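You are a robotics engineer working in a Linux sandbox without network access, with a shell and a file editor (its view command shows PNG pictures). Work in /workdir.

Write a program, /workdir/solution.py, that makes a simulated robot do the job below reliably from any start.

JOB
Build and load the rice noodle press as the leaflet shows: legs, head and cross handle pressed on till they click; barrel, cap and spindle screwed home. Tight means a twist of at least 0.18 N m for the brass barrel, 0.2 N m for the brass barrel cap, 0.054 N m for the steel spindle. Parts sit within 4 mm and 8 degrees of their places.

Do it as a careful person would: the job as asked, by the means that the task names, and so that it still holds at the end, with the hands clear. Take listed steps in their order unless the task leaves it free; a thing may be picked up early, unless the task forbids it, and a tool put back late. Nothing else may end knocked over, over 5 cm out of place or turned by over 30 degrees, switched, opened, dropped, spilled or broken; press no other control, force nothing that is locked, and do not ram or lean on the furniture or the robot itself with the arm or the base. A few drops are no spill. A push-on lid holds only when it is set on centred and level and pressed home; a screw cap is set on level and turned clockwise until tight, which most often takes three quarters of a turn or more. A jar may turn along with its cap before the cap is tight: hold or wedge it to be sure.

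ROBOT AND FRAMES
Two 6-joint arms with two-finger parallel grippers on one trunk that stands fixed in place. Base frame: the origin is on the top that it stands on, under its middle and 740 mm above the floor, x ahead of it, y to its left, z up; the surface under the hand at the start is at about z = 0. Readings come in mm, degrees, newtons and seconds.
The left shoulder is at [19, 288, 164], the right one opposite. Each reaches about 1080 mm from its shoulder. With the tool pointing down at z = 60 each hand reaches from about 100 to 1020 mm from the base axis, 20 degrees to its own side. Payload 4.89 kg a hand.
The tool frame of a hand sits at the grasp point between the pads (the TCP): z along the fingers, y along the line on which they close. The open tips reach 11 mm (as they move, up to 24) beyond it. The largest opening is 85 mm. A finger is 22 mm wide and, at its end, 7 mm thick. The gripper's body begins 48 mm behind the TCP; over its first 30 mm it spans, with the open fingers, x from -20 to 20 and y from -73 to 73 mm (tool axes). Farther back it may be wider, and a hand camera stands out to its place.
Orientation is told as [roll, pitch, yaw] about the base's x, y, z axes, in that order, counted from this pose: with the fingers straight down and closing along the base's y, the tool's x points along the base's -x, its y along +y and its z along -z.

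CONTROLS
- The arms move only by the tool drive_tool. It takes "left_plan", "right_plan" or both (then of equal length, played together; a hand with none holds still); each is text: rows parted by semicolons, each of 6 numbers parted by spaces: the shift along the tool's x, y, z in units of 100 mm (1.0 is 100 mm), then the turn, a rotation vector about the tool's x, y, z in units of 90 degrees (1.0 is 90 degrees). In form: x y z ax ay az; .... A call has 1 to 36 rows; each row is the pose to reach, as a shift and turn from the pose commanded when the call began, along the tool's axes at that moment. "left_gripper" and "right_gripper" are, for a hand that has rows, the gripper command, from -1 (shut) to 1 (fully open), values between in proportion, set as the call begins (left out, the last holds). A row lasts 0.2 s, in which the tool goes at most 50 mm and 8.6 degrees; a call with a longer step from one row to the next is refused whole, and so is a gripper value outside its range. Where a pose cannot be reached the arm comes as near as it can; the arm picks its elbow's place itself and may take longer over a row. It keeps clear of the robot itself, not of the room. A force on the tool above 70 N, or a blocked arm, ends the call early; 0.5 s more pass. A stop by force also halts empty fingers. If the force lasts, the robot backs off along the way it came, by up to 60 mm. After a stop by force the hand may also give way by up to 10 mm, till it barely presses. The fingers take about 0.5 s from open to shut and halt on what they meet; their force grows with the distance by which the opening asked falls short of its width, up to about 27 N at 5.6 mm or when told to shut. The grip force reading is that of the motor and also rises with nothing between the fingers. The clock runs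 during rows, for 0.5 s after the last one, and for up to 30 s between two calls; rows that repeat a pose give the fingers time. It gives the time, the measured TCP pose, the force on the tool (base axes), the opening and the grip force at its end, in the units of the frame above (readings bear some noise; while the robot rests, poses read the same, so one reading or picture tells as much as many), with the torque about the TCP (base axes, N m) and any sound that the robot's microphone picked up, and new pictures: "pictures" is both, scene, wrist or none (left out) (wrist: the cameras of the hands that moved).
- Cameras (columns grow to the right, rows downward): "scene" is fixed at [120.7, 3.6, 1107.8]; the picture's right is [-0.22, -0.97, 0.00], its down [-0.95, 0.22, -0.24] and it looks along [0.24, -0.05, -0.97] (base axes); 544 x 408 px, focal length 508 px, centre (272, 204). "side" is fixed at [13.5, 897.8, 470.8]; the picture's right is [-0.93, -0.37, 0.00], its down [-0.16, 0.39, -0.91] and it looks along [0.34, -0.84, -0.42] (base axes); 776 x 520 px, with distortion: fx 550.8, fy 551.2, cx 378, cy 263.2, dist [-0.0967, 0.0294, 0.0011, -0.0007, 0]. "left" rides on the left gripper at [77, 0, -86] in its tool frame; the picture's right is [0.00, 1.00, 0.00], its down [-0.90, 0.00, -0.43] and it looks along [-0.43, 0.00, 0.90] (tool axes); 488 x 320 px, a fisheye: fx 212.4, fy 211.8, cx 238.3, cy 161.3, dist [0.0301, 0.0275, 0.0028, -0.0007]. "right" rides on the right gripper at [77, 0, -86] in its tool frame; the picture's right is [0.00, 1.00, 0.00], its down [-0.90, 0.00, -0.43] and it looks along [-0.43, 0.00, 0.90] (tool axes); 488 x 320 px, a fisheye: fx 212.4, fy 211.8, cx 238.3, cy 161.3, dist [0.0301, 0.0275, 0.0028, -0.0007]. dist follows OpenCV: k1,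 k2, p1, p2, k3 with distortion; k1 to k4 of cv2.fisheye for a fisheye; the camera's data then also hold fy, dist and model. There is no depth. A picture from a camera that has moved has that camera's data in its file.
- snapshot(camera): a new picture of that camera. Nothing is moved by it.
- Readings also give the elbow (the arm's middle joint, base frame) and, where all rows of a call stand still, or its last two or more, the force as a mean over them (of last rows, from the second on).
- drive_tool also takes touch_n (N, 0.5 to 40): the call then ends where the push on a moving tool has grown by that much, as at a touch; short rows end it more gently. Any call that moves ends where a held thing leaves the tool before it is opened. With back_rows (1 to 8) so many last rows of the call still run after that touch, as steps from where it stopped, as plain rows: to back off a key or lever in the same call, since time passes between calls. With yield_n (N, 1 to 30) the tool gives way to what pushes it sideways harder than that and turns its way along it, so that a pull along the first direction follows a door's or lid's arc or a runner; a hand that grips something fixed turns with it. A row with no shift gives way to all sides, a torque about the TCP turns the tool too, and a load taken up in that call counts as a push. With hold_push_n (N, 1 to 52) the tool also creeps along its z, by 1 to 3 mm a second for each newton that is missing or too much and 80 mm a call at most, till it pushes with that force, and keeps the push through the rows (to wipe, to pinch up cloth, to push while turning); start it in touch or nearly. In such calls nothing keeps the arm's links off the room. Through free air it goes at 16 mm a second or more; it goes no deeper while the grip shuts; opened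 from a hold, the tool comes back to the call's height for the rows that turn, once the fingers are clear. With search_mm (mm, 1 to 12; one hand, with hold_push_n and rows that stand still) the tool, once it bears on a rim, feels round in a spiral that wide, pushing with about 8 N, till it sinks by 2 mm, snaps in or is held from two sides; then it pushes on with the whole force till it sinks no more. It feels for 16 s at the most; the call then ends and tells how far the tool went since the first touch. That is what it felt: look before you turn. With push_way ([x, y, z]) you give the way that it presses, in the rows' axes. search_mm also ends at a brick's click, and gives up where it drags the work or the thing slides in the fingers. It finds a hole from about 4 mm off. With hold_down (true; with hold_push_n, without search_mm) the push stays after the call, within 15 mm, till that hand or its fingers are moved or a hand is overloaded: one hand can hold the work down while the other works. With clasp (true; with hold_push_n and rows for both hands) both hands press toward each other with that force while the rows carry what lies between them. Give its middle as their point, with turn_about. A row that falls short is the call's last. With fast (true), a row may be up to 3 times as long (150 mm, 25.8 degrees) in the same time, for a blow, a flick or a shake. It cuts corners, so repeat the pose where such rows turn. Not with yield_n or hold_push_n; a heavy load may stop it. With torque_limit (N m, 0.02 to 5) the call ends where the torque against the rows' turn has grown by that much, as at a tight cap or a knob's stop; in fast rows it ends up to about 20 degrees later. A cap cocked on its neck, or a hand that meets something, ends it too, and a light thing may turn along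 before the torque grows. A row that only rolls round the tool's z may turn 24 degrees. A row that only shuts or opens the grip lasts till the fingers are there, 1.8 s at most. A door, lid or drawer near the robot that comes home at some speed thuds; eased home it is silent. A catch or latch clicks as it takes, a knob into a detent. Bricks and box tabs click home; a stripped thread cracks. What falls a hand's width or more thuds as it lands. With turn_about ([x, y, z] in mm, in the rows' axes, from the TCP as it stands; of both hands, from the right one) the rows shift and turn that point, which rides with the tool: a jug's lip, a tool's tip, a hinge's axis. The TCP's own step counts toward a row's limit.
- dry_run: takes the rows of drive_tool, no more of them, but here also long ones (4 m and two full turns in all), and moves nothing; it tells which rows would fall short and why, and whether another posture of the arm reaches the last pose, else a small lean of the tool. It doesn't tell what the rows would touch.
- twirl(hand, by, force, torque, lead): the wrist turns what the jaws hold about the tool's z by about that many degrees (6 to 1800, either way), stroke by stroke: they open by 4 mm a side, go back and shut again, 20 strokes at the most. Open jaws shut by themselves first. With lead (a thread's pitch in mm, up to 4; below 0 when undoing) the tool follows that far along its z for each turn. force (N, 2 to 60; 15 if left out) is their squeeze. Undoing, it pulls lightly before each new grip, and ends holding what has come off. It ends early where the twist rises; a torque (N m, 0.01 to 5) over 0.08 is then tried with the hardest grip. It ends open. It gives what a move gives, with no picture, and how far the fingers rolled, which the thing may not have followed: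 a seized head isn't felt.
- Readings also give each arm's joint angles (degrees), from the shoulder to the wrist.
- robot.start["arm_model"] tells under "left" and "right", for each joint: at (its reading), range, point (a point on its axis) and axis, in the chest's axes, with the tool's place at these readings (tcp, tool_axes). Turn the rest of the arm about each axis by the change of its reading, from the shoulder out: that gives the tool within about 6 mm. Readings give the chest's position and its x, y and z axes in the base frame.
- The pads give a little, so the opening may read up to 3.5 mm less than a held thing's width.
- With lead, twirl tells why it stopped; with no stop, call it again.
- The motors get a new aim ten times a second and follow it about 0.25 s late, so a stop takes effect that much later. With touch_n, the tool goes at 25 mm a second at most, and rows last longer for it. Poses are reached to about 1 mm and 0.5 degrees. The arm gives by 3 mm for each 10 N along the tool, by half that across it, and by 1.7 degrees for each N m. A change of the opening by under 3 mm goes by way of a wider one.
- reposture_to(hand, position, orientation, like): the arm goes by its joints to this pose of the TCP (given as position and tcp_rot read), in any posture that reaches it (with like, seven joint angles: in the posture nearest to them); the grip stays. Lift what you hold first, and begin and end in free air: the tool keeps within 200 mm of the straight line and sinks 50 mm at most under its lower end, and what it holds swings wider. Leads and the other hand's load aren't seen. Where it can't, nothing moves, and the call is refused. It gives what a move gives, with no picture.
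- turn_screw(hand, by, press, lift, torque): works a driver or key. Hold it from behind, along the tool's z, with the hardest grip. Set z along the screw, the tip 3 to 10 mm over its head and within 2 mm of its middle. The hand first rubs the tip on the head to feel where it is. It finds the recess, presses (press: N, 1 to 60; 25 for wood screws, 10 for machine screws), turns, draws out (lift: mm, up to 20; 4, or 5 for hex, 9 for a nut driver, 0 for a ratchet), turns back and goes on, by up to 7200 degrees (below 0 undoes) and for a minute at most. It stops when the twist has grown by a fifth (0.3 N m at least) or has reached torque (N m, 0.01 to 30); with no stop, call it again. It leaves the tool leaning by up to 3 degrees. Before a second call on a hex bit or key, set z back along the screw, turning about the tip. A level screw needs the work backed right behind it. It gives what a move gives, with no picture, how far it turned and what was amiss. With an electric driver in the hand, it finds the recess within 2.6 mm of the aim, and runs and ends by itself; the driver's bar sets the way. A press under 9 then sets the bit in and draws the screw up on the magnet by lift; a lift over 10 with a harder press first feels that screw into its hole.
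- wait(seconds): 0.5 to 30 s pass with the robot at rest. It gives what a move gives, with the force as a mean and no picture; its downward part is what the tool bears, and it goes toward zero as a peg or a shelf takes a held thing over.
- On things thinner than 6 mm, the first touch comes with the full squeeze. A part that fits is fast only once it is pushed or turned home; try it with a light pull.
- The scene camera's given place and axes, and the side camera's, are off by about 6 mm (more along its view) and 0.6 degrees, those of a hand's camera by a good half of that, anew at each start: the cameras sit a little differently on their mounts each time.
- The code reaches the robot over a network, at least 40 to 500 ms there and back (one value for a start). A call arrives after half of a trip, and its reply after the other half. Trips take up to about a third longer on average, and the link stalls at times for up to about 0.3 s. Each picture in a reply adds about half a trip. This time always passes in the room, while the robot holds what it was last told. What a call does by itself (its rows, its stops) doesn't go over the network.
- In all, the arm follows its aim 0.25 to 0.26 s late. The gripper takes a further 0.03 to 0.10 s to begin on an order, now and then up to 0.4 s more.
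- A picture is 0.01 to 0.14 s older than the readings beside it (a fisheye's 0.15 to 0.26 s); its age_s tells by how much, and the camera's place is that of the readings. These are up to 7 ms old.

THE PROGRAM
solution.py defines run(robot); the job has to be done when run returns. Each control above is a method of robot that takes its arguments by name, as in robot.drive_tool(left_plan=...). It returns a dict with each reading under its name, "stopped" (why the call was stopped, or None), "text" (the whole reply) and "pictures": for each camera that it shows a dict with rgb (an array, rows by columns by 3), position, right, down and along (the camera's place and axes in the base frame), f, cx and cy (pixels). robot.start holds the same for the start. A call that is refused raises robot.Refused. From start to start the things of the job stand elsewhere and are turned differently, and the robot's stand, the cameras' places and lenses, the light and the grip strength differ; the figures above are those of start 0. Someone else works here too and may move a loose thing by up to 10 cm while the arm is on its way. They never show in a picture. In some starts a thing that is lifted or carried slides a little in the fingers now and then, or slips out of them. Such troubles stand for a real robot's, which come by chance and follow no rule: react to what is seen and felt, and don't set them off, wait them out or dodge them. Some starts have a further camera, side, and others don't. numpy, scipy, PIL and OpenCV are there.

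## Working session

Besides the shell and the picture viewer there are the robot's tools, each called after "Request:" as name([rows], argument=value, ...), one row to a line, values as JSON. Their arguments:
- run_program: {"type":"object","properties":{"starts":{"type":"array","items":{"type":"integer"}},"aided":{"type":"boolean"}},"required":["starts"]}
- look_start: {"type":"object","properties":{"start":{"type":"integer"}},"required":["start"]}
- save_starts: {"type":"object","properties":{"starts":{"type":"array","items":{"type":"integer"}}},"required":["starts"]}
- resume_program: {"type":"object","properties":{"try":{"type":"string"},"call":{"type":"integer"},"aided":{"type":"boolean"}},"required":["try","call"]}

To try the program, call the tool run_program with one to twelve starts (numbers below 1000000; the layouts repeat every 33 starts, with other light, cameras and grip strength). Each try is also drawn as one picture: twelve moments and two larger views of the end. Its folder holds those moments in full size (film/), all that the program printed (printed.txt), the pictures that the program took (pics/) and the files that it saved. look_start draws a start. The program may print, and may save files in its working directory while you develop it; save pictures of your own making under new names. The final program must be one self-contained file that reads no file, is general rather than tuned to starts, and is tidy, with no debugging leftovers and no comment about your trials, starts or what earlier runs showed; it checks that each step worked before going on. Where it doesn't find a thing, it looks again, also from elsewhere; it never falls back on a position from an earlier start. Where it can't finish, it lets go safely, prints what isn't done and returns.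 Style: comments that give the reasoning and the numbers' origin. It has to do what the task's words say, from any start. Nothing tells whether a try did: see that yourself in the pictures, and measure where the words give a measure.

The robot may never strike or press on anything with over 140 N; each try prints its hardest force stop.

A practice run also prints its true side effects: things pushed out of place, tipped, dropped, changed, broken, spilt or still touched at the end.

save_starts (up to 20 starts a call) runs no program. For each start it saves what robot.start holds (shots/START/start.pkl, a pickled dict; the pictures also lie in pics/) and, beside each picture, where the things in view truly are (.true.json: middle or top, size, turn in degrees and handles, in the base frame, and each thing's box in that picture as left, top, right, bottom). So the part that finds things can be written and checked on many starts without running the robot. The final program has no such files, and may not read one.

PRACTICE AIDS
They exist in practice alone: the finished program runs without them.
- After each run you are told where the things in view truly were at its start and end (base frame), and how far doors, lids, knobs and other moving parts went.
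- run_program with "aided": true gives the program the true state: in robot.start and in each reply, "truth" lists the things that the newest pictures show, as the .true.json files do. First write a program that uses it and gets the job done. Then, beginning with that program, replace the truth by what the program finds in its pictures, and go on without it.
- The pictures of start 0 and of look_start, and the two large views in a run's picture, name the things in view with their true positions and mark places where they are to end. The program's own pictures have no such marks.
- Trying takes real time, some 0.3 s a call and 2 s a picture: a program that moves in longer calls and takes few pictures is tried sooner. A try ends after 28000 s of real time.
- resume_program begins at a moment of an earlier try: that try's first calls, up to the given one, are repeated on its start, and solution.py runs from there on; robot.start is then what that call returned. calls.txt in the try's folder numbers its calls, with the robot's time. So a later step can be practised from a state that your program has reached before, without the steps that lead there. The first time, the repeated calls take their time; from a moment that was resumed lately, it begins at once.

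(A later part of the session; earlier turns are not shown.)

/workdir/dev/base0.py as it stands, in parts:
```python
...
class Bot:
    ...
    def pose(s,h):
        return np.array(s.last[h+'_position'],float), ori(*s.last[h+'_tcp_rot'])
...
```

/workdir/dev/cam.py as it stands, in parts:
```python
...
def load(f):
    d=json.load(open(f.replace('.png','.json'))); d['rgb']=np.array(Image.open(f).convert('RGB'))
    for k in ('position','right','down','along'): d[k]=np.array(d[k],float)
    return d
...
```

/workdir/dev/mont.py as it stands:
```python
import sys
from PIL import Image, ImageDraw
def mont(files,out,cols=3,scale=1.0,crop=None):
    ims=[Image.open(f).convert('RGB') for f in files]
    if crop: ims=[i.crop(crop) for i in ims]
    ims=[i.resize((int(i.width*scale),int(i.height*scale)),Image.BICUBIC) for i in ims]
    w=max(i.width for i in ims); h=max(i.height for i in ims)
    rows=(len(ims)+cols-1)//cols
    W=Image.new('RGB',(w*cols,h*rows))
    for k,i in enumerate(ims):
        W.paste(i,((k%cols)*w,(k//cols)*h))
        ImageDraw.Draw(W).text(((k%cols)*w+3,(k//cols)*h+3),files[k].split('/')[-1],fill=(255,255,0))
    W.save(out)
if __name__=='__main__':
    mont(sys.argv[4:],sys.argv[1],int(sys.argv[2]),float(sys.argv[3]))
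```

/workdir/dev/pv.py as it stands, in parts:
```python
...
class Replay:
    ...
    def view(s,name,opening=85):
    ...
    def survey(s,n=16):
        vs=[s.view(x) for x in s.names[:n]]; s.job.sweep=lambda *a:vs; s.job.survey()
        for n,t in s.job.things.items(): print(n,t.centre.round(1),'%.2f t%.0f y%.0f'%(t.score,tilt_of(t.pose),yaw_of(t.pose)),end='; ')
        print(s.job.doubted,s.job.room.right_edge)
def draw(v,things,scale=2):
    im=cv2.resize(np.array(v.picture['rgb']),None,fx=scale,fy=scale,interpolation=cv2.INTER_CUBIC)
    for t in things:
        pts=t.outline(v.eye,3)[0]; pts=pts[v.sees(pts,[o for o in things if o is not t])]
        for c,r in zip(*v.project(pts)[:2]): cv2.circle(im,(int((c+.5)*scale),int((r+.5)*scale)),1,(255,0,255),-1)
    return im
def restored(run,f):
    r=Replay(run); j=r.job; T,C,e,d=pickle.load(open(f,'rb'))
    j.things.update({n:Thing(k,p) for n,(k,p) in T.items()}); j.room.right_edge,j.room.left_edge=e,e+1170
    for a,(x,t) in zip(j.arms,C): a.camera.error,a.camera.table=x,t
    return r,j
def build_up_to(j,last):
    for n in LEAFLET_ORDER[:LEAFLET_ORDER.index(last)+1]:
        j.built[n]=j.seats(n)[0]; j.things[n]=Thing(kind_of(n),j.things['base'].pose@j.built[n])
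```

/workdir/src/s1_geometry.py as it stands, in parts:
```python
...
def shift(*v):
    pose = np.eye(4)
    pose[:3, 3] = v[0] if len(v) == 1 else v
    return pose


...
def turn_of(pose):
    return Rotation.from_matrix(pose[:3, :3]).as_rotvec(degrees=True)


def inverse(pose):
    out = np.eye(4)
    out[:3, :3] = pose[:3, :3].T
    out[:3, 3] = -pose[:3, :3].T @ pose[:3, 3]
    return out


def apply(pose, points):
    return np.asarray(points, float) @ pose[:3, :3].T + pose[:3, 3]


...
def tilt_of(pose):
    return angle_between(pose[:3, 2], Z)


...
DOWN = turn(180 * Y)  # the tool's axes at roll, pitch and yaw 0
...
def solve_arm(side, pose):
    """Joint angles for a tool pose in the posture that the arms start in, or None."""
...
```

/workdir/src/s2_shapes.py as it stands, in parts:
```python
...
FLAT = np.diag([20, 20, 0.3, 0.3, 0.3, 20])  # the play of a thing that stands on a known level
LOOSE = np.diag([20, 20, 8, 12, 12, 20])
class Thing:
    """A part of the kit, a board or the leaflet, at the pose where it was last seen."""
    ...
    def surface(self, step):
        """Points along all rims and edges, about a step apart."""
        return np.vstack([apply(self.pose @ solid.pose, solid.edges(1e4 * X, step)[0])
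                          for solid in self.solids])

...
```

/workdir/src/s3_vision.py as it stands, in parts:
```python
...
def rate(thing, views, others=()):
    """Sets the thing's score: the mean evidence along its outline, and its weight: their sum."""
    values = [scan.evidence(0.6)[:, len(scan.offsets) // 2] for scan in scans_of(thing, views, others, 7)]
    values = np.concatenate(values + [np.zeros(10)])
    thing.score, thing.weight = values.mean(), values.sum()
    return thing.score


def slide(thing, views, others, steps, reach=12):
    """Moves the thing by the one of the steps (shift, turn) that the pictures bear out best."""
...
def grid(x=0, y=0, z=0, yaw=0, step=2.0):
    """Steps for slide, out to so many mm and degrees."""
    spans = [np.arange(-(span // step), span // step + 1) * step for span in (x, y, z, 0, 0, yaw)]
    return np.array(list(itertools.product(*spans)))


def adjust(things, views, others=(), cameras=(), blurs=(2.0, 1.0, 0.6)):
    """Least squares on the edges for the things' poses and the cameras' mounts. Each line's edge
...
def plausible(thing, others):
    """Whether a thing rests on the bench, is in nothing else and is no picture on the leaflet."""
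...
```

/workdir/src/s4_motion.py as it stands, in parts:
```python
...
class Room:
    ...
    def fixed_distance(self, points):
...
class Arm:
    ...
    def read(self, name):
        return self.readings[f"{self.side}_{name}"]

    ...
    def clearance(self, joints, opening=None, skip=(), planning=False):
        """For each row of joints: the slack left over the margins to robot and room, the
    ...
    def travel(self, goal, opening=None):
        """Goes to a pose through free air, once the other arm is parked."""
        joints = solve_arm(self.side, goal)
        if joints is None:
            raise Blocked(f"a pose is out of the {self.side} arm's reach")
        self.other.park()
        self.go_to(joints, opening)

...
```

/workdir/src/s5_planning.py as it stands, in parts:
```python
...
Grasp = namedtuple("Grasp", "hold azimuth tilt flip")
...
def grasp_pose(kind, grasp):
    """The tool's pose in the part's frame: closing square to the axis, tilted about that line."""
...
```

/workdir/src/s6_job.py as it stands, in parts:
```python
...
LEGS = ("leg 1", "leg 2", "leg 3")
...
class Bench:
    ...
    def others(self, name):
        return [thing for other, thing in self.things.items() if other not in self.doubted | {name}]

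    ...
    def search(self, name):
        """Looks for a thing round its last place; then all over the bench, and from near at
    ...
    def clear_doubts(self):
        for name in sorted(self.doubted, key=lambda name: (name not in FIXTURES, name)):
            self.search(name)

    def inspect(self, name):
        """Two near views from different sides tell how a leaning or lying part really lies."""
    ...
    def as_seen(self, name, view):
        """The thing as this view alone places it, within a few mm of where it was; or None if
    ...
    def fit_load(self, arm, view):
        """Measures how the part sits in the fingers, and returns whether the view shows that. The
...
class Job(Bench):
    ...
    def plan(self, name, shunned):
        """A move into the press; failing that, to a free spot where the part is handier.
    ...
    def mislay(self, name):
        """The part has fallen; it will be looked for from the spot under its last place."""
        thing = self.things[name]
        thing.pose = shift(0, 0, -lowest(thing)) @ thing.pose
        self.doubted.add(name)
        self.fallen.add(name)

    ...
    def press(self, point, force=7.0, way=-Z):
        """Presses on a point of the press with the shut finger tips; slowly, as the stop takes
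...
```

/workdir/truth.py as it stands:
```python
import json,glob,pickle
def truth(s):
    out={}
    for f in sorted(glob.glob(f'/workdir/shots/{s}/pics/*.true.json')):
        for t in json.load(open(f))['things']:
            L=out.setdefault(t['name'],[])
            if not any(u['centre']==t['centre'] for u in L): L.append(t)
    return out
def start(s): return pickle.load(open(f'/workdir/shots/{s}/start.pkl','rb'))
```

```bash
cd /workdir && cat > /tmp/tw.py <<'EOF'
import re,glob
for f in sorted(glob.glob('/workdir/runs/03[02357]_*/log.txt')):
    L=open(f).read().split('\n'); o=[]; low=None; last=None; full=None
    for l in L:
        m=re.search(r'lower (\w+) calls (\d+) xyz \[\s*(\S+)\s+(\S+)\s+(\S+?)\s*\]',l)
        if m: low=m[5]+('*' if m[2]!='1' else ''); full=last; n=0
        m=re.search(r' w([\d.]+) f([\d.]+)',l)
        if m and float(m[2])>3: last=m[2]
        m=re.search(r'(screwed|NOT TIGHT) (\w+) twists \[(.*)\]',l)
        if m:
            t=m[3].split(', '); o.append(f"{m[2][0]}{'' if m[1]=='screwed' else '!'} z{low} F{full}/{last} n{len(t)} {','.join(t[-2:])}")
    if o: print(f.split('/')[-2][1:].replace('start',''),' | '.join(o))
EOF
python3 /tmp/tw.py
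```

```text
30_0 b z7.5 F26.4/25.8 n7 0.12,0.2 | c z8.4 F26.7/26.7 n6 -0.02,0.44 | s z21. F26.7/26.6 n9 0.08,0.27
30_1 b z7.8 F33.8/32.3 n8 0.19,0.43 | c z8.7 F33.6/28.8 n6 0.01,0.35 | s z22.6 F33.6/27.1 n9 0.0,0.22
30_13 b z8.2* F34.4/33.0 n8 0.14,0.44 | c z6.5 F33.6/23.6 n6 0.02,0.32 | s z22.9 F35.3/27.5 n9 0.05,0.21
30_14 b z7.1 F23.0/21.3 n7 -0.01,0.35 | c z7.8 F23.2/18.7 n6 0.05,0.29 | s z22. F22.6/18.6 n9 0.04,0.12
30_2 b z6.4 F42.8/35.6 n7 0.1,0.5 | c z7. F43.5/34.8 n6 -0.01,0.36 | s z20.6 F43.8/34.5 n9 0.07,0.19
30_28 b z8. F42.3/43.8 n7 0.17,0.43 | c z7.1 F43.9/34.7 n6 0.02,0.5 | s z21.3 F44.0/35.2 n9 0.09,0.21
30_3 b z7.9 F26.1/27.3 n7 -0.07,0.37 | c z6.5 F26.9/21.8 n6 0.07,0.39 | s z20.2 F26.6/21.1 n9 0.06,0.19
30_30 b z7.4 F26.6/26.3 n7 0.08,0.36 | c z7.8 F24.5/26.2 n6 0.05,0.29 | s z21. F26.8/26.7 n9 0.07,0.08
32_10 b z7.3* F23.7/24.6 n7 0.2,0.27 | c z6.8 F24.5/24.4 n6 0.0,0.35 | s z21.2 F24.6/24.2 n9 0.04,0.12
32_15 b z6.9* F39.0/32.1 n7 0.22,0.38
32_16 b z6.9 F41.3/24.1 n6 0.0,0.25 | c z4.8 F41.3/41.3 n6 0.03,0.53 | s z20.5 F41.5/40.8 n9 0.06,0.29
32_18 b z6.1 F36.1/36.4 n8 0.24,0.47 | c z5.9 F36.8/36.4 n6 0.0,0.5 | s z20.1 F36.7/18.0 n8 0.0,0.14
32_22 b z6.9 F27.2/24.1 n7 0.09,0.37 | c z6.1 F27.7/27.8 n7 0.17,0.36 | s z22. F27.6/22.4 n10 0.07,0.21
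32_24 b z7.5 F23.9/16.8 n7 0.0,0.27 | c z7. F24.7/24.9 n6 0.05,0.34 | s z21.8 F24.6/24.5 n11 0.06,0.22
32_28 b z7.8 F42.5/43.9 n7 0.11,0.4 | c z6.6 F43.3/35.4 n6 -0.04,0.5 | s z21.5 F43.9/34.5 n9 0.07,0.25
32_4 b z7.8 F30.0/29.8 n7 0.09,0.26 | c z8.8 F30.9/30.9 n6 0.02,0.47 | s z21.6 F30.5/30.4 n9 0.0,0.24
32_5 b z7.2 F25.3/25.7 n7 0.19,0.35
32_7 b z5.6 F30.5/30.6 n7 -0.01,0.32 | c z5.6 F30.2/29.8 n7 0.14,0.28 | s z21.3 F30.6/30.4 n9 0.08,0.15
32_8 b z5.7 F39.1/38.0 n8 0.22,0.53 | c z5.8 F40.0/40.2 n7 0.23,0.46 | s z21.4 F40.3/38.9 n9 0.11,0.24
32_9 b z6.8 F36.5/18.4 n6 0.01,0.25 | c z5.6 F34.9/26.2 n6 0.01,0.35 | s z21.1 F36.6/28.7 n9 0.04,0.3
33_11 b z7.1 F39.1/36.9 n7 0.08,0.47 | c z5.9 F40.2/37.8 n6 0.03,0.43 | s z20.7 F39.6/18.5 n8 0.0,0.12
33_12 b z7.5* F25.1/24.5 n7 0.14,0.41 | c z6.4 F24.7/24.6 n6 0.01,0.35 | s z21.3 F24.4/24.8 n9 0.11,0.22
33_17 b z7. F28.7/30.4 n7 0.15,0.46 | c z7. F29.4/27.1 n6 0.0,0.42 | s z23. F29.4/26.2 n9 0.07,0.18
33_21 b z8.5* F24.0/26.2 n9 0.18,0.45 | c z6.2 F27.3/26.8 n6 0.05,0.39 | s z21.8 F26.7/27.0 n9 0.09,0.21
33_23 b z7.* F42.8/25.5 n6 0.04,0.38
33_25 b z7.2 F31.1/30.3 n8 0.18,0.24 | c z6.3 F30.6/28.2 n6 0.03,0.41 | s z21.6 F30.9/30.2 n9 0.01,0.15
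33_26 b z8.2* F35.1/18.4 n6 0.02,0.25
33_29 b z8.7 F24.1/23.9 n7 0.08,0.23 | c z5.5 F25.2/22.1 n6 0.03,0.42 | s z21.1 F25.2/24.1 n9 0.11,0.24
33_32 b z7. F40.9/41.5 n7 0.1,0.48
33_6 b z7.4 F19.7/16.5 n7 0.09,0.21 | c z7.8 F19.2/14.1 n9 0.05,0.25 | s z21. F19.8/15.7 n11 0.03,0.08
35_47 b z7.4 F36.1/36.0 n7 0.19,0.71 | c z5.3 F36.8/36.6 n7 0.21,0.54 | s z20.6 F36.9/37.2 n9 0.11,0.24
35_63 b z7.2* F24.1/24.6 n8 0.15,0.21 | c z8. F23.4/24.8 n6 0.01,0.27 | s z21.6 F25.3/24.9 n10 0.05,0.12
35_66 b z7.7 F30.3/30.1 n7 0.08,0.26 | c z8.8 F30.3/30.7 n7 0.01,0.36 | s z21.3 F31.0/29.7 n9 0.07,0.26
35_67 b z8.3 F32.5/32.3 n7 0.06,0.44 | c z6.5 F33.0/30.6 n6 -0.01,0.36 | s z21.4 F32.5/32.7 n9 0.06,0.2
35_68 b z6.9* F33.4/33.6 n7 0.08,0.31 | c z5.8 F34.6/34.8 n6 0.06,0.43 | s z21.1 F34.8/34.5 n9 0.09,0.32
35_69 b z8.2* F42.6/38.2 n7 0.2,0.45 | c z6.6 F41.9/42.5 n6 -0.03,0.6 | s z20.9 F42.4/16.8 n8 -0.03,0.16
35_74 b z6. F41.3/41.4 n8 0.04,0.44 | c z6.5 F41.4/39.0 n6 0.0,0.28 | s z20.2 F41.9/16.5 n8 0.0,0.14
35_82 b z7.4* F32.8/34.0 n7 0.08,0.39 | c z6.9 F33.3/33.8 n7 0.1,0.41 | s z21.5 F33.8/33.2 n9 0.03,0.21
35_84 b z8.9 F33.2/34.2 n8 0.02,0.38 | c z6.1 F33.7/33.4 n6 0.03,0.41 | s z21.4 F33.8/33.3 n9 0.06,0.21
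35_86 b z5.* F26.3/26.7 n7 0.22,0.34 | c z8.3 F24.8/24.0 n6 0.0,0.29 | s z20.7 F26.9/26.8 n9 0.09,0.2
35_90 b z6.1* F43.7/43.6 n8 0.18,0.53 | c z6.6 F41.6/43.6 n6 0.0,0.42 | s z21. F44.1/43.0 n9 0.06,0.19
37_118 b z7.9 F32.4/26.2 n7 -0.12,0.43 | c z6.1 F32.7/25.7 n7 0.22,0.42 | s z20.7 F32.6/24.3 n9 0.06,0.1
37_120 b z8.1 F39.7/23.9 n6 0.01,0.38 | c z6. F39.5/40.0 n6 0.05,0.47 | s z20.7 F39.5/38.7 n9 0.03,0.28
37_122 b z7.5* F28.4/15.8 n6 0.0,0.25 | c z6.1 F28.4/25.8 n6 0.0,0.33 | s z21.3 F28.7/28.9 n9 0.06,0.16
37_124 b z7.6 F24.5/24.9 n7 -0.01,0.31 | c z6.3 F24.6/20.9 n6 0.04,0.42 | s z21.2 F24.5/24.3 n9 0.04,0.07
37_125 b z8.6* F22.7/22.4 n7 0.02,0.36 | c z6.4 F24.3/22.7 n6 -0.03,0.27 | s z21.1 F24.4/24.4 n9 0.03,0.1
37_128 b z7.7 F35.1/35.9 n7 0.17,0.4 | c z4.3 F29.9/35.7 n6 0.03,0.54 | s z21.1 F35.5/15.3 n8 -0.03,0.12
37_130 b z7.9 F22.8/21.7 n8 0.11,0.35 | c z6.7 F22.7/22.8 n6 0.03,0.33 | s z21.2 F22.8/22.4 n9 0.06,0.07
37_131 b z7.1* F41.2/19.8 n6 0.0,0.29 | c z6. F42.6/29.6 n6 0.03,0.45 | s z21.8 F42.4/35.5 n9 0.06,0.22
37_135 b z7.2* F33.1/19.3 n6 0.01,0.26 | c z7.2* F32.4/32.5 n6 0.01,0.4 | s z20.9 F33.1/32.6 n9 0.05,0.24
37_46 b z8.2 F40.0/26.8 n7 0.04,0.25 | c z6.4 F40.6/40.5 n6 0.02,0.57 | s z22.6* F40.8/40.0 n9 0.1,0.33
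37_47 b z7.7 F36.4/35.2 n7 0.12,0.27 | c z6.4 F37.1/36.8 n6 -0.01,0.27 | s z21.5 F36.9/36.0 n9 0.06,0.3
37_63 b z7.4 F25.0/24.6 n7 0.1,0.34 | c z7.6 F23.5/24.2 n6 -0.01,0.28 | s z21.1 F24.7/24.0 n9 0.02,0.1
```

```bash
cd /workdir && cat > /tmp/t2.py <<'EOF'
exec(open('/workdir/dev/pv.py').read())
r,j=restored('038_start1006','/tmp/s1006.pkl'); build_up_to(j,'barrel')
print([np.r_[a.camera.error[:3,3],turn_of(a.camera.error)] for a in j.arms])
ims=[]
for ns in ((259,),(297,),(345,),(259,297,345),(288,),(316,318),(324,326,328,331)):
    vs=[r.view(n,60) for n in ns]
    for n in ('base','barrel'):
        t=Thing(n,j.things[n].pose); t.play=FLAT if n=='base' or len(ns)==1 else LOOSE; adjust([t],vs,j.others(n)); rate(t,vs,j.others(n))
        print(ns,n,t.pose[:3,3],apply(t.pose,t.high*Z),turn_of(t.pose@inverse(j.things[n].pose)),'%.2f'%t.score)
    if len(ns)==1: ims.append(draw(vs[0],[j.things[k] for k in ('base','barrel','head')],3)[120:720,480:990])
    if ns[0] in(316,324):
        t=Thing('piston',shift(336,-22,150)); t.play=LOOSE; slide(t,vs,[],grid(8,8,12)); adjust([t],vs,j.others('piston')); print('piston',t.pose[:3,3],turn_of(t.pose),rate(t,vs,j.others('piston')))
build_up_to(j,'piston')
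for n in (355,383,414,445,474,503):
    v=r.view(n,60); arm=j.arms[1]; arm.load='cap'; arm.width=59.8; arm.hold=inverse(grasp_pose('cap',Grasp((8,5),0,0,0))); h=arm.hold; j.things['cap'].pose=arm.pose@h
    j.fit_load(arm,v); print(n,'%.2f'%j.things['cap'].score,(arm.hold-h)[:3,3],turn_of(arm.hold@inverse(h)),'tool x',v.tool[:3,0],end=' ')
    t=Thing('barrel',j.things['barrel'].pose); adjust([t],[v],j.others('barrel')); print('barrel',t.pose[:3,3],'%.2f'%rate(t,[v],j.others('barrel')),end=' ')
    t=Thing('base',j.things['base'].pose); adjust([t],[v],j.others('base')); print('base',t.pose[:3,3])
Image.fromarray(np.hstack(ims[:3])).save('/tmp/m1.png')
EOF
python3 /tmp/t2.py
```

```text
[array([-1.8,  0.8, -9.9, -0.2,  0.1,  0.4]), array([-2. , -1.5, -4.1,  0. ,  0.1, -0.1])]
(259,) base [336.1 -22.6  -0.7] [336.2 -22.7  20.3] [-0.   0.  -0.6] 1.30
(259,) barrel [337.1 -21.3  85.4] [337.2 -21.4 153.4] [-0.   0.   0.1] 0.74
(297,) base [336.4 -22.9  -0.7] [336.4 -22.9  20.3] [-0.   0.  -3.7] 1.35
(297,) barrel [336.3 -22.4  85.4] [336.4 -22.4 153.4] [-0.  -0.   0.4] 0.74
(345,) base [335.7 -22.8  -0.7] [335.8 -22.8  20.3] [-0.   0.   0.1] 1.20
(345,) barrel [336.5 -21.8  85.3] [336.7 -21.9 153.3] [ 0.  0. -0.] 0.67
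(259, 297, 345) base [336.  -22.7  -0.7] [336.  -22.8  20.3] [-0.  -0.  -0.1] 1.34
(259, 297, 345) barrel [336.7 -24.1  86.4] [336.4 -21.9 154.3] [-1.9 -0.3 -0. ] 0.71
(288,) base [336.3 -22.9  -0.7] [336.4 -23.   20.3] [ 0.  0. -3.] 1.00
(288,) barrel [335.9 -22.1  85.3] [335.9 -22.2 153.3] [ 0.  -0.1 -0.6] 0.31
(316, 318) base [336.1 -22.2  -0.8] [336.1 -22.2  20.2] [-0.  -0.   0.1] 1.20
(316, 318) barrel [331.3 -21.3  85.6] [336.5 -21.9 153.4] [ 0.5  4.3 -0. ] 0.46
piston [337.3 -23.7 141.8] [-9.9  3.8 -0. ] 0.7209065747893667
(324, 326, 328, 331) base [335.8 -22.6  -0.8] [335.8 -22.7  20.2] [ 0.  -0.1 -0.1] 1.32
(324, 326, 328, 331) barrel [335.8 -22.3  86.1] [336.3 -22.1 154.1] [-0.2  0.3 -0. ] 0.39
piston [336.6 -23.9 141.6] [-8.8  6.   0.4] 0.7309297876860255
355 0.72 [-1.1  0.8  4.7] [-0.1 -0.9  0. ] tool x [-0.8 -0.5 -0. ] barrel [336.8 -21.1  85.3] 0.38 base [336.1 -22.6  -0.7]
383 0.61 [-0.6  0.6  0.1] [-0.1 -0.6  0. ] tool x [-0.7 -0.7 -0. ] barrel [336.5 -21.   85.3] 0.29 base [336.  -22.6  -0.7]
414 0.60 [-1.2  0.6  0. ] [-0.2  0.8 -0. ] tool x [-0.7 -0.8 -0. ] barrel [336.7 -20.5  85.3] 0.28 base [336.2 -22.7  -0.7]
445 0.55 [-0.4  0.8  0.5] [-0.2  0.4 -0. ] tool x [-0.7 -0.8 -0. ] barrel [336.4 -21.2  85.3] 0.43 base [335.8 -22.6  -0.7]
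474 0.65 [-0.7  0.7  0.3] [-0.1 -0.6 -0. ] tool x [-0.7 -0.7 -0. ] barrel [336.8 -21.2  85.3] 0.31 base [336.5 -22.7  -0.7]
503 0.61 [-1.   0.7  0.1] [-0.2 -0.9 -0. ] tool x [-0.7 -0.8 -0. ] barrel [336.6 -21.3  85.3] 0.41 base [336.2 -22.6  -0.7]
```

View /tmp/m1.png

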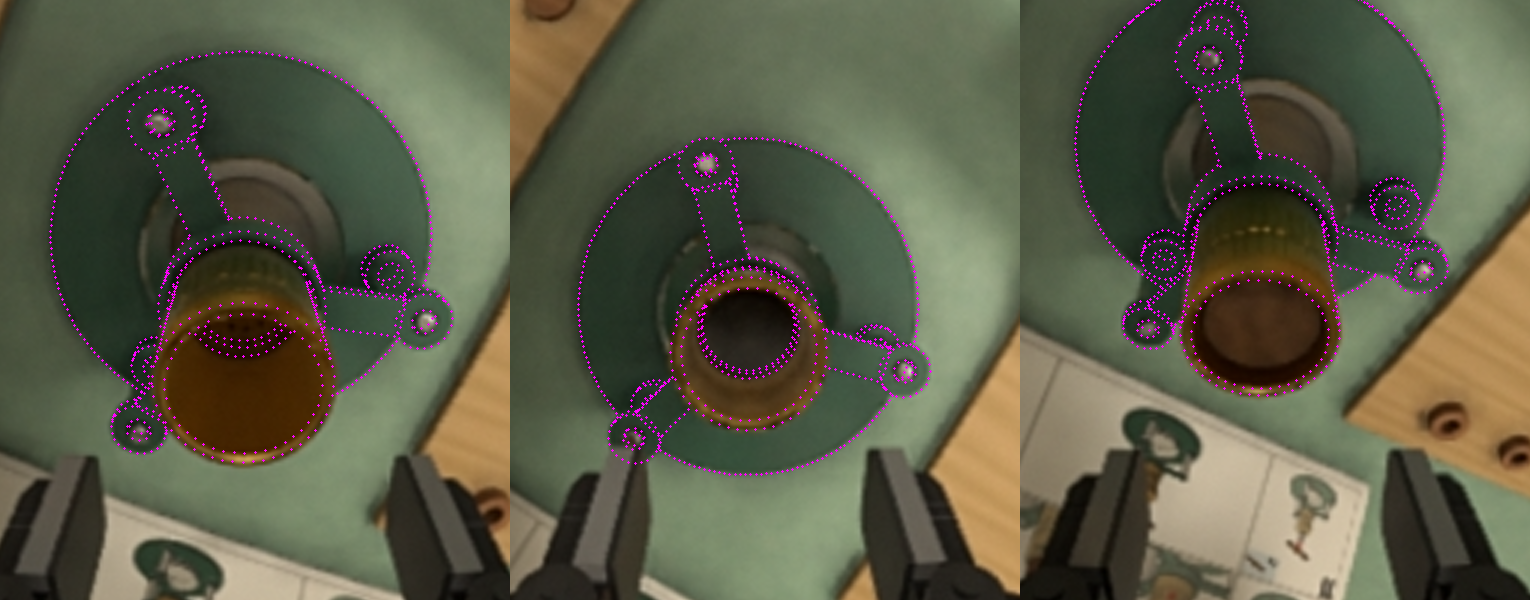

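```bash
cd /workdir && cat > /tmp/le.py <<'EOF'
import re,glob,numpy as np,collections
np.set_printoptions(precision=2,suppress=True,linewidth=170)
D=collections.defaultdict(list)
num=lambda s:np.array([float(x) for x in re.findall(r'-?[\d.]+',s)])
for f in sorted(glob.glob('/workdir/runs/03[02357]_*/log.txt')):
    cur=None
    for l in open(f):
        m=re.search(r'PLAN (\w+).* (left|right) \(\(.*\), (-?\d+), (-?\d+), ',l)
        if m: kind=m[1]; tilt=int(m[4])
        m=re.search(r'\| \[(.*?)\] \[(.*?)\] F',l)
        if m: yaw=np.radians(num(m[2])[2]); x=-np.array([np.cos(yaw),np.sin(yaw)]); y=np.array([-np.sin(yaw),np.cos(yaw)])
        m=re.search(r'load ([\d.]+) +d \[(.*?)\] \[(.*?)\] err\[(.*?)\]',l)
        if m and tilt==0:
            e=num(m[4]); d=num(m[2]); cur=[e[:2]@x,e[:2]@y,e[2],e[:2]@x-d[0],e[:2]@y-d[1],e[2]+d[2]]; ax=(x,y)
        m=re.search(r'confirm base .*err\[(.*?)\]',l)
        if m and cur and len(cur)==6: e=num(m[1]); cur+=[e[:2]@x,e[:2]@y]
        m=re.search(r'lower (\w+) calls (\d+) xyz \[(.*?)\]',l)
        if m and cur and len(cur)==8:
            e=num(m[3]); cur+=[e[:2]@x,e[:2]@y,e[2],int(m[2])]; D[kind].append(cur); cur=None
for k,v in D.items():
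    v=np.array(v); v=v[np.abs(v[:,:2]).max(1)<4]; print(k,len(v),'\n mean',v.mean(0),'\n sd  ',v.std(0))
for k in('cap',):
    v=np.array(D[k]); t=v[:,6:8]-v[:,:2]+v[:,8:10]; o=np.argsort(np.hypot(*t.T)); print(np.c_[np.hypot(*t.T),v[:,10],v[:,10]-v[:,2]][o].round(1).T)
EOF
python3 /tmp/le.py
```

```text
leg 172 
 mean [ 0.    0.13 -0.19  0.02 -0.03 -0.22 -0.06  0.13  0.18  0.1   0.71  1.02] 
 sd   [0.63 0.31 0.74 0.64 0.3  0.82 0.41 0.37 0.49 0.27 1.2  0.15]
dish 61 
 mean [-0.94  0.45 -0.63  0.04  0.31 -0.73 -0.15  0.18 -0.14 -0.02  1.2   1.  ] 
 sd   [0.51 1.3  0.82 0.89 1.21 0.97 0.38 0.59 0.49 0.4  1.01 0.  ]
disc 54 
 mean [-1.07  0.05 -0.34 -0.51  0.01 -0.22  0.02 -0.06 -0.34 -0.13 17.47  1.28] 
 sd   [0.68 0.35 0.42 0.82 0.31 0.49 0.53 0.36 1.35 0.98 1.81 0.45]
barrel 23 
 mean [ 0.4   0.08  0.01 -0.29  0.07 -0.2   0.01  0.01  0.62 -0.13  7.87  1.3 ] 
 sd   [0.5  0.45 0.5  0.68 0.31 0.53 0.45 0.68 0.77 1.05 0.91 0.46]
dough 30 
 mean [-0.53  0.13  0.    0.13  0.09  0.15 -0.03 -0.16  0.2   0.02 48.66  1.03] 
 sd   [0.74 0.47 0.51 0.71 0.41 0.47 0.53 0.43 0.65 0.59 1.63 0.18]
spindle 32 
 mean [ 0.08 -0.02  0.61 -0.18 -0.02  0.6  -0.01 -0.04  0.04 -0.17 21.27  1.  ] 
 sd   [0.61 0.33 0.56 0.68 0.34 0.59 0.53 0.53 0.65 0.59 0.59 0.  ]
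handle 38 
 mean [-0.36  0.17 -0.62 -0.18  0.   -0.65  0.2  -0.17 -0.36 -0.15  0.18  1.21] 
 sd   [0.66 0.37 0.49 0.8  0.29 0.52 0.46 0.55 0.91 1.1  0.53 0.41]
head 9 
 mean [-0.4  -0.05 -1.    0.07 -0.16 -1.27  0.3  -0.1  -0.28  0.34  0.28  1.11] 
 sd   [0.64 0.27 0.38 0.69 0.22 0.59 0.65 0.38 0.71 1.3  0.6  0.31]
cap 32 
 mean [-0.9   0.18 -0.57 -0.25  0.02  0.05 -0.19  0.01 -0.2   0.1   6.44  1.  ] 
 sd   [0.7  0.45 0.67 0.83 0.32 1.   0.54 0.5  0.64 0.65 0.84 0.  ]
piston 37 
 mean [-0.49  0.05 -1.04 -0.07  0.01 -0.65  0.48 -0.22 -0.57  0.81 29.01  1.7 ] 
 sd   [0.98 0.33 0.87 1.29 0.36 0.95 0.59 0.64 1.56 1.26 7.7  0.46]
[[0.2 0.3 0.4 0.5 0.6 0.7 0.7 0.7 0.7 0.7 0.7 0.8 0.9 0.9 0.9 1.  1.  1.  1.1 1.1 1.1 1.1 1.1 1.1 1.1 1.2 1.3 1.4 1.5 1.6 1.9 2. ]
 [4.8 6.6 7.1 6.1 6.3 6.5 6.9 8.3 6.4 5.8 6.4 6.5 7.  8.7 6.1 6.2 6.1 6.5 7.8 6.1 6.8 7.  7.  6.  4.3 5.9 5.5 5.8 6.7 6.3 6.6 5.9]
 [5.9 6.7 7.  7.7 6.7 6.7 6.8 8.2 6.6 6.5 6.3 6.9 8.1 9.6 7.1 6.7 6.4 6.5 6.9 7.3 8.9 6.6 8.1 7.1 6.5 6.3 5.9 6.8 6.9 7.  7.5 6.1]]
```

```bash
cd /workdir && cat > /tmp/t1.py <<'EOF'
exec(open('/workdir/dev/pv.py').read())
r,j=restored('038_start1010','/tmp/s1010.pkl'); build_up_to(j,'leg 3')
t=time.time(); p=j.plan('dish',[]); print(p[0] and (p[0].arm.side,p[0].grasp,p[0].cost),p[1],time.time()-t)
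d=j.things['dish']
for n in (131,141,143,151,153,161,163,173,175,178,180,187):
    v=r.view(n); print(n,v.tool[:3,3],v.tool[:3,2],end=' ')
    tr=j.as_seen('dish',v); print(tr and '%.2f'%tr.score)
print(j.things['leaflet'].pose, j.room.fixed_distance(d.surface(4.0)).min())
EOF
python3 /tmp/t1.py; cd runs/038_start1010/pics; python3 ../../../dev/mont.py /tmp/m2.png 4 0.7 077_left.png 080_left.png 096_left.png 100_right.png 110_right.png 123_left.png 131_left.png 141_left.png 151_left.png 153_left.png 161_left.png 163_left.png
```

```text
('left', Grasp(hold=(15.5, 4), azimuth=150, tilt=0, flip=180), 26.71877088873887) True 0.43069958686828613
131 [262.8  96.6 124.1] [ 0.  0. -1.] 0.77
141 [264.9  93.4 141.3] [ 0.  0. -1.] 0.76
143 [436.2 372.6 144.2] [ 0. -0. -1.] 0.49
151 [275.5 -29.9 125. ] [ 0. -0. -1.] None
153 [273.7 -28.6 149.8] [ 0. -0. -1.] None
161 [273.7 -26.7 163.2] [ 0. -0. -1.] None
163 [485.  312.4  90.3] [ 0.3  0.5 -0.8] 0.99
173 [514.8 406.5 189.2] [ 0.  0. -1.] 1.41
175 [514.4 290.5 154.9] [ 0.1  0.7 -0.7] 1.16
178 [532.9 391.  132.7] [ 0.  0. -1.] 1.28
180 [488.8 317.1 126.3] [ 0.4  0.6 -0.7] 1.10
187 [516.5 409.2 190.5] [-0.  0. -1.] 1.41
[[  1.   -0.1   0.  524.6]
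 [  0.1   1.    0.   48.9]
 [ -0.   -0.    1.    0.2]
 [  0.    0.    0.    1. ]] 93.8567073414581
```

View /tmp/m2.png

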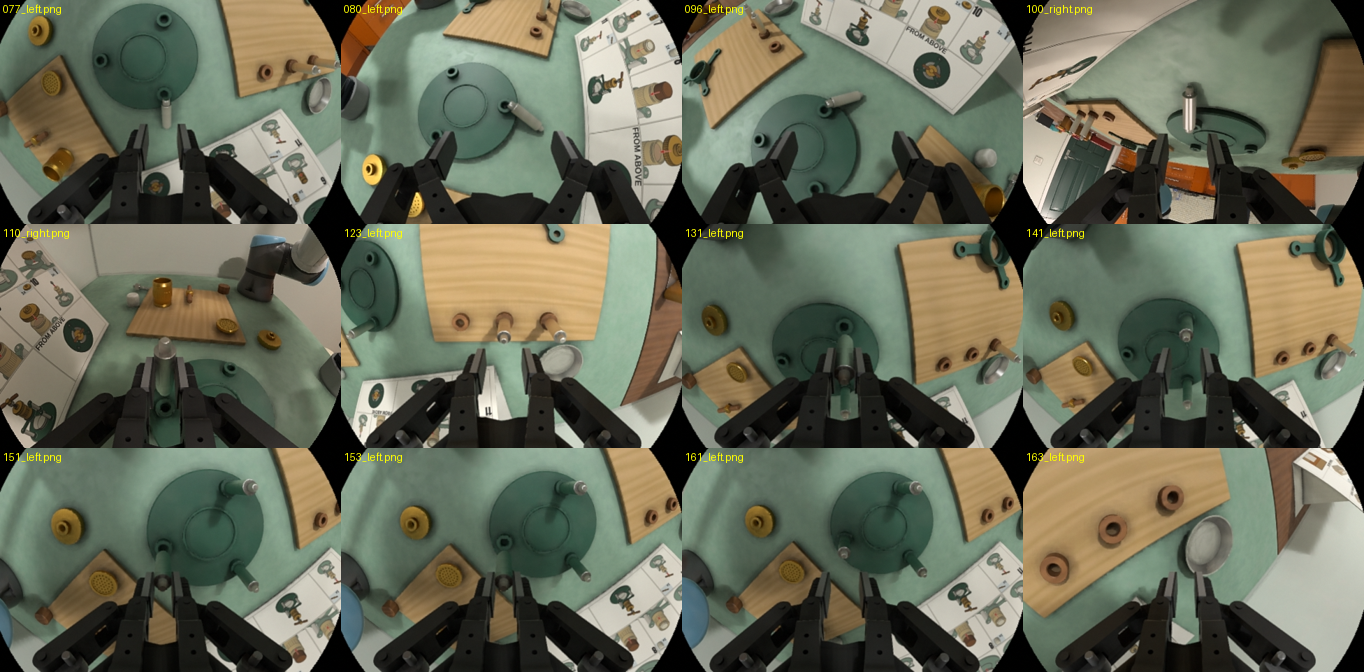

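```bash
cd /workdir && cat > /tmp/t1.py <<'EOF'
exec(open('/workdir/dev/pv.py').read())
r,j=restored('038_start1010','/tmp/s1010.pkl'); build_up_to(j,'leg 3')
j.mislay('dish'); q=[173,175,178,180,187,189,192,194]
j.look_at=lambda *a,**k:[r.view(q.pop(0))]
of=fit_from
def fit_from(seed,v,o):
    t=of(seed,v,o); print('   fit',seed.centre,'%.0f'%tilt_of(seed.pose),'->',t.centre,'t%.0f s%.2f w%.0f'%(tilt_of(t.pose),t.score,t.weight),plausible(t,o)); return t
for k in range(2):
    j.doubted.add('dish')
    j.clear_doubts(); d=j.things['dish']; print('found',d.centre,tilt_of(d.pose),d.score)
    j.inspect('dish'); d=j.things['dish']; print('inspected',d.centre,tilt_of(d.pose),d.score,j.doubted)
    t=time.time(); p=j.plan('dish',[]); print(p[0] and (p[0].arm.side,p[0].grasp,p[0].cost),p[1],time.time()-t)
EOF
python3 /tmp/t1.py
```

```text
   fit [533.5 391.8  21.3] 180 -> [533.1 394.   27.5] t180 s0.92 w301 True
found [533.1 394.   27.5] 179.73370710829485 0.9150102547829805
   fit [533.1 394.   27.5] 180 -> [532.7 393.8  27.3] t180 s0.91 w345 True
   fit [531.4 392.3  21.3] 180 -> [532.9 393.7  27.3] t179 s0.91 w345 True
inspected [532.7 393.8  27.3] 179.62141455879907 0.9090143532914474 set()
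None False 18.873979806900024
   fit [531.  392.1  21.3] 180 -> [532.8 393.9  27.2] t179 s0.92 w304 True
found [532.8 393.9  27.2] 179.38924117523865 0.9197569438755415
   fit [532.8 393.9  27.2] 179 -> [532.9 393.9  26.9] t179 s0.88 w341 True
   fit [531.1 392.3  21.3] 180 -> [532.8 394.1  26.8] t180 s0.88 w336 True
inspected [532.9 393.9  26.9] 179.31267099072318 0.8845249278251792 set()
None False 18.08657932281494
```

```bash
cd /workdir && cat > dev/seq.py <<'EOF'
# durations of the calls of a run, with the tool's place at each picture
import sys,glob,json,os,numpy as np
d='/workdir/runs/'+sys.argv[1]; P=[f for f in sorted(glob.glob(d+'/pics/*.json')) if '000_' not in f and 'true' not in f]; t0=0; k=0; out=[]
for l in open(d+'/calls.txt'):
    n,t,_,c=l.split()[:4]; t=float(t)
    if c=='snapshot':
        p=json.load(open(P[k])); tcp=np.array(p['position'])+32.3*np.array(p['down'])+110.5*np.array(p['along'])
        s=f"\n#{n} {t:.0f}s {os.path.basename(P[k])[:5]} {tcp.round().astype(int).tolist()}:"; k+=1
    else: s=f'{t-t0:.1f}'+('w' if c=='wait' else '')
    t0=t
    if int(sys.argv[2])<=int(n)<=int(sys.argv[3]): out.append(s)
print(' '.join(out))
EOF
python3 dev/seq.py 038_start1001 36 600; cat runs/038_start1001/printed.txt
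```

```text
#36 64s 046_l [330, 60, 160]: 33.9 
#38 98s 049_l [429, 85, 144]: 1.6 3.4 1.0 1.6 1.9 2.7 
#45 110s 058_l [394, -141, 126]: 2.2 2.0 0.8 2.9 1.0 2.4 
#52 122s 066_l [397, -143, 142]: 3.6 
#54 126s 069_l [423, 153, 144]: 1.5 3.3 0.8 1.0 1.6 2.0 2.9 
#62 139s 078_l [286, -85, 124]: 2.0 2.0 0.8 0.8 0.8 2.8 1.4 2.4 
#71 152s 089_l [286, -83, 138]: 3.6 
#73 155s 091_l [416, 223, 144]: 1.5 3.4 1.0 1.6 2.0 3.9 
#80 169s 100_l [293, -211, 125]: 1.6 
#82 171s 102_l [294, -213, 134]: 2.1 1.9 0.8 0.8 0.8 2.4 1.4 2.4 
#91 183s 112_l [295, -211, 153]: 3.5 
#93 187s 114_l [183, 48, 123]: 3.6 
#95 191s 117_l [275, 47, 126]: 6.1 
#97 197s 119_l [245, 101, 110]: 1.6 3.3 1.0 0.8 0.8 1.0 1.6 2.0 3.8 
#107 213s 131_l [362, -104, 89]: 2.1 2.0 1.0 0.8 0.8 1.4 1.0 2.4 
#116 224s 141_l [387, -75, 105]: 2.8 
#118 227s 143_l [324, -143, 125]: 7.9 5.1 
#121 240s 147_r [366, -58, 101]: 1.9 3.4 1.0 0.8 1.0 1.6 2.0 1.8 
#130 254s 157_r [347, -93, 86]: 2.0 2.0 1.0 0.8 0.8 1.8 1.0 2.4 
#139 266s 166_r [368, -60, 100]: 2.7 
#141 269s 169_r [323, -142, 125]: 3.6 
#143 272s 171_r [244, 209, 126]: 6.2 3.8 
#146 282s 174_l [165, 222, 123]: 8.0 
#148 290s 177_l [194, 215, 107]: 1.6 3.4 1.0 1.5 1.6 2.0 3.7 
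#156 305s 185_l [323, -148, 151]: 2.1 2.0 0.8 0.8 0.8 2.3 1.5 2.4 
#165 318s 195_l [321, -164, 164]: 3.3 2.8 2.6 2.8 3.8 2.8 2.8 2.8 3.4 2.8 2.4 2.8 6.2 3.8 
#180 363s 213_r [254, -290, 108]: 1.7 3.4 1.0 0.8 0.8 1.5 1.7 2.0 2.4 
#190 379s 223_r [325, -143, 161]: 2.0 2.0 1.0 1.1 0.8 1.4 1.0 2.4 
#199 390s 233_r [342, -132, 186]: 2.9 
#201 393s 235_r [397, -118, 154]: 3.1 
#203 397s 237_r [448, -369, 148]: 1.4 3.4 0.8 0.8 0.8 1.4 1.7 2.0 2.8 
#213 412s 248_r [325, -142, 205]: 2.1 2.0 0.7 0.8 1.7 2.6 1.0 1.8 1.2 0.8 0.8 1.0 2.2 1.0 2.2 0.8 0.8 0.8 1.0 2.3 1.4 2.2 1.2 1.0 2.2 1.0 2.2 1.2 0.8 0.8 1.0 2.2 1.4 2.2 1.0 0.8 1.0 2.2 1.4 2.2 1.2 0.8 0.8 1.0 2.2 1.4 2.2 0.8 1.5 1.2 1.1w 1.1w 1.0 2.4 
#268 488s 306_r [323, -144, 219]: 3.9 2.8 2.1 2.8 3.8 2.8 2.6 2.8 5.1 2.8 2.0 2.8 3.8 2.8 2.6 2.8 2.7 
#286 539s 326_r [226, -365, 126]: 3.4 
#288 542s 328_r [237, -428, 125]: 9.1 2.2 
#291 554s 331_r [244, -402, 79]: 1.5 3.3 1.5 1.6 2.0 4.6 
#298 568s 339_r [311, -141, 232]: 1.8 2.0 1.0 0.8 0.8 2.4 1.0 2.4 
#307 580s 348_r [262, -132, 227]: 3.3 
#309 584s 350_r [300, -135, 248]: 4.1 
#311 588s 353_r [276, -526, 117]: 1.6 3.4 0.8 0.8 0.8 1.5 1.6 2.0 3.4 
#321 604s 363_r [331, -147, 232]: 2.0 2.0 0.8 0.8 0.8 2.4 1.0 2.3 
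#330 616s 372_r [347, -155, 246]: 7.2 
#332 624s 375_r [192, -292, 87]: 1.6 3.4 0.7 0.9 0.8 1.5 1.6 2.0 6.6 
#342 643s 385_r [315, -146, 222]: 2.0 2.0 0.8 1.4 2.6 1.5 2.4 4.6 3.6 1.2 0.8 1.5 2.2 1.8 2.2 1.2 0.8 1.5 2.2 1.4 2.2 1.0 0.8 0.8 1.5 2.2 1.4 2.3 1.2 1.2 2.2 1.4 2.2 1.2 0.8 1.6 2.1 1.0 2.2 0.8 0.8 0.8 1.8 2.2 1.1w 1.1w 1.0 2.4 
#391 722s 436_r [325, -144, 236]: 4.0 2.8 2.1 2.8 4.8 2.8 2.3 2.8 4.3 2.9 1.8 2.8 4.4 2.8 3.1 2.8 4.5 2.8 2.7 2.8 4.0 2.8 3.0 2.8 2.9 2.8 2.1 2.7 3.5 2.8 2.1 2.8 4.1 
#425 822s 473_r [448, -286, 145]: 1.4 3.3 0.8 0.8 0.8 1.0 1.6 2.0 2.6 
#435 837s 483_r [326, -143, 276]: 2.0 2.0 0.8 0.8 0.8 1.4 2.6 1.5 1.8 1.2 1.0 0.8 0.8 1.0 2.2 1.0 2.3 1.2 0.8 0.8 1.0 2.2 1.9 2.2 1.2 1.0 2.2 1.0 2.2 1.0 1.0 2.4 1.4 2.2 1.2 1.0 2.2 1.4 2.2 1.2 1.0 0.8 1.0 2.2 1.0 2.2 1.0 0.8 0.8 1.0 2.3 1.0 2.1 0.9 0.8 0.9 2.2 1.1w 1.0 2.3 0.9 0.8 0.8 1.4 1.2 1.2w 1.0w 1.5 2.4 
#505 933s 555_r [324, -144, 282]: 3.9 2.8 2.1 2.8 4.2 2.9 1.5 2.8 5.5 1.6 
#516 964s 567_r [322, -444, 118]: 1.4 3.4 0.9 1.0 1.7 1.9 3.3 
#524 977s 575_r [325, -143, 281]: 2.0 2.0 1.0 1.0 0.8 2.7 1.0 2.3 
#533 990s 584_r [322, -142, 299]: 4.5 2.8 2.8 2.8 4.8 2.8 2.8 2.9 5.1 2.8 2.8 2.8 6.3 2.8 3.0 2.8 7.2 2.8 2.9 2.8 5.6 2.8 3.2 2.8 5.2
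```

```bash
cd /workdir && cat > /tmp/t1.py <<'EOF'
exec(open('/workdir/dev/pv.py').read())
if not os.path.exists('/tmp/s1001.pkl'):
    r=Replay('038_start1001'); r.survey(); j=r.job
    pickle.dump(({n:(t.kind,t.pose) for n,t in j.things.items()},[(a.camera.error,a.camera.table) for a in j.arms],j.room.right_edge,j.doubted),open('/tmp/s1001.pkl','wb'))
r,j=restored('038_start1001','/tmp/s1001.pkl'); build_up_to(j,'barrel')
arm=j.arms[1]
def drive(poses,opening=None,**o):
    J=np.array([solve_arm('right',p) for p in poses]); s,t,h=arm.clearance(J)
    print('  rows',len(poses),'%.1f s'%(len(poses)*.2+.6),'slack',s.min().round(),'things',t.min().round(),'h',h.min().round(),poses[-1][:3,3],J[-1]); arm.aim=poses[-1]
    R=j.readings; R['right_position']=arm.aim[:3,3]; R['right_tcp_rot']=Rotation.from_matrix((arm.aim@DOWN)[:3,:3]).as_euler('xyz',degrees=True); R['right_joint angles']=np.insert(J[-1],2,0)
    if opening is not None: R['right_grip_width']=opening
    return dict(arrived=True)
arm.drive=drive
goal=r.view(331).tool; arm.aim=r.view(328).tool; print(arm.joints); arm.travel(goal,52)
build_up_to(j,'spindle'); goal=r.view(567).tool; arm.aim=r.view(555,33).tool
for n in LEGS[:2]: print(n); j.press(apply(j.things[n].pose,72*Z))
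print('to handle'); arm.travel(goal,38)
EOF
python3 /tmp/t1.py; cd runs/038_start1001/pics; python3 ../../../dev/mont.py /tmp/m2.png 3 0.8 326_right.png 328_right.png 331_right.png 353_right.png 375_right.png 000_scene.png; python3 /workdir/dev/seq.py 038_start1001 0 36
```

```text
leaflet [ 586.2 -125.5  131.9] 1.29 t0 y-0; base [ 323.9 -144.    10.1] 1.05 t0 y3; left board [331.1 165.3  12.3] 1.05 t0 y6; right board [ 328.2 -389.8   17.6] 1.22 t0 y0; leg 1 [429.2  84.3  49.9] 0.67 t0 y6; leg 2 [422.7 153.7  49.5] 0.62 t0 y6; leg 3 [415.8 223.8  49.3] 0.67 t0 y6; disc [ 238.2 -299.6   22.7] 0.86 t0 y0; handle [ 323.1 -444.3   26.7] 1.02 t0 y91; head [190.8 230.2  21.2] 0.51 t8 y63; dish [180.6  47.6  15.6] 0.99 t11 y0; barrel [ 446.3 -370.7   46. ] 0.96 t0 y-0; cap [ 155.1 -313.9   11. ] 0.89 t0 y0; piston [ 257.5 -512.6   25. ] 1.30 t0 y0; dough [ 175.3 -405.9   19.6] 1.18 t87 y94; spindle [ 449.1 -284.8   44. ] 0.75 t0 y0; set() -730.0
[-36.4 -25.  139.9  86.   98.3 166. ]
  rows 22 5.0 s slack 41.0 things 45.0 h 79.0 [ 263.4 -415.2  107.6] [-22.2  -8.  134.1  87.1 102.6  15.8]
  rows 8 2.2 s slack 68.0 things 30.0 h 58.0 [ 244.1 -402.6   79.1] [-17.1  -1.6 136.1  88.9 105.1 -13.9]
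leg 1
  rows 8 2.2 s slack 57.0 things 36.0 h 104.0 [ 451.7 -131.6  205.5] [ 21.3   6.7 101.7  96.5  91.8  -8.5]
  rows 11 2.8 s slack 75.0 things 6.0 h 88.0 [ 400.2 -137.7  113.3] [ 22.9   6.5 116.9 111.5  91.5  -7. ]
  rows 20 4.6 s slack 107.0 things -6.0 h 74.0 [ 398.4 -139.2   99.3] [ 22.8   7.4 118.3 113.8  91.5  -7. ]
  rows 12 3.0 s slack 74.0 things -3.0 h 79.0 [ 451.7 -131.6  205.5] [ 21.3   6.7 101.7  96.5  91.8  -8.5]
leg 2
  rows 13 3.2 s slack 77.0 things 31.0 h 104.0 [259.8 -46.5 204.1] [ 43.4  -8.8 119.4 110.6  90.  -46.6]
  rows 11 2.8 s slack 88.0 things 4.0 h 87.0 [284.5 -84.1 111.1] [ 36.9  -4.4 131.2 126.8  90.  -53.1]
  rows 20 4.6 s slack 88.0 things -6.0 h 73.0 [283.2 -86.   97.1] [ 36.8  -3.2 132.7 129.5  90.  -53.2]
  rows 12 3.0 s slack 88.0 things -5.0 h 78.0 [259.8 -46.5 204.1] [ 43.4  -8.8 119.4 110.6  90.  -46.6]
to handle
  rows 24 5.4 s slack 78.0 things 31.0 h 104.0 [ 338.6 -423.6  133.1] [-31.7 -32.7 145.1 113.8  87.7  46.2]
  rows 5 1.6 s slack 72.0 things 62.0 h 96.0 [ 321.1 -444.4  118.6] [-35.9 -33.5 147.4 114.3  90.2  53.3]
5.3 2.0 
#3 7s 004_r [440, -325, 259]: 2.3 
#5 10s 006_r [370, -320, 221]: 2.1 
#7 12s 009_r [350, -218, 220]: 2.5 
#9 15s 011_r [421, -198, 251]: 2.5 
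#11 17s 014_r [350, -109, 221]: 2.4 
#13 20s 016_r [400, -59, 250]: 3.5 
#15 23s 019_r [330, -59, 160]: 5.3 2.2 
#18 31s 023_r [330, -60, 159]: 5.6 4.1 
#21 41s 027_l [442, 326, 259]: 2.3 
#23 43s 030_l [371, 320, 219]: 2.0 
#25 45s 032_l [350, 219, 218]: 2.5 
#27 48s 034_l [420, 198, 250]: 2.5 
#29 50s 037_l [351, 109, 218]: 2.5 
#31 53s 039_l [401, 62, 249]: 3.5 
#33 57s 042_l [330, 60, 159]: 5.1 2.2 
#36 64s 046_l [330, 60, 160]:
```

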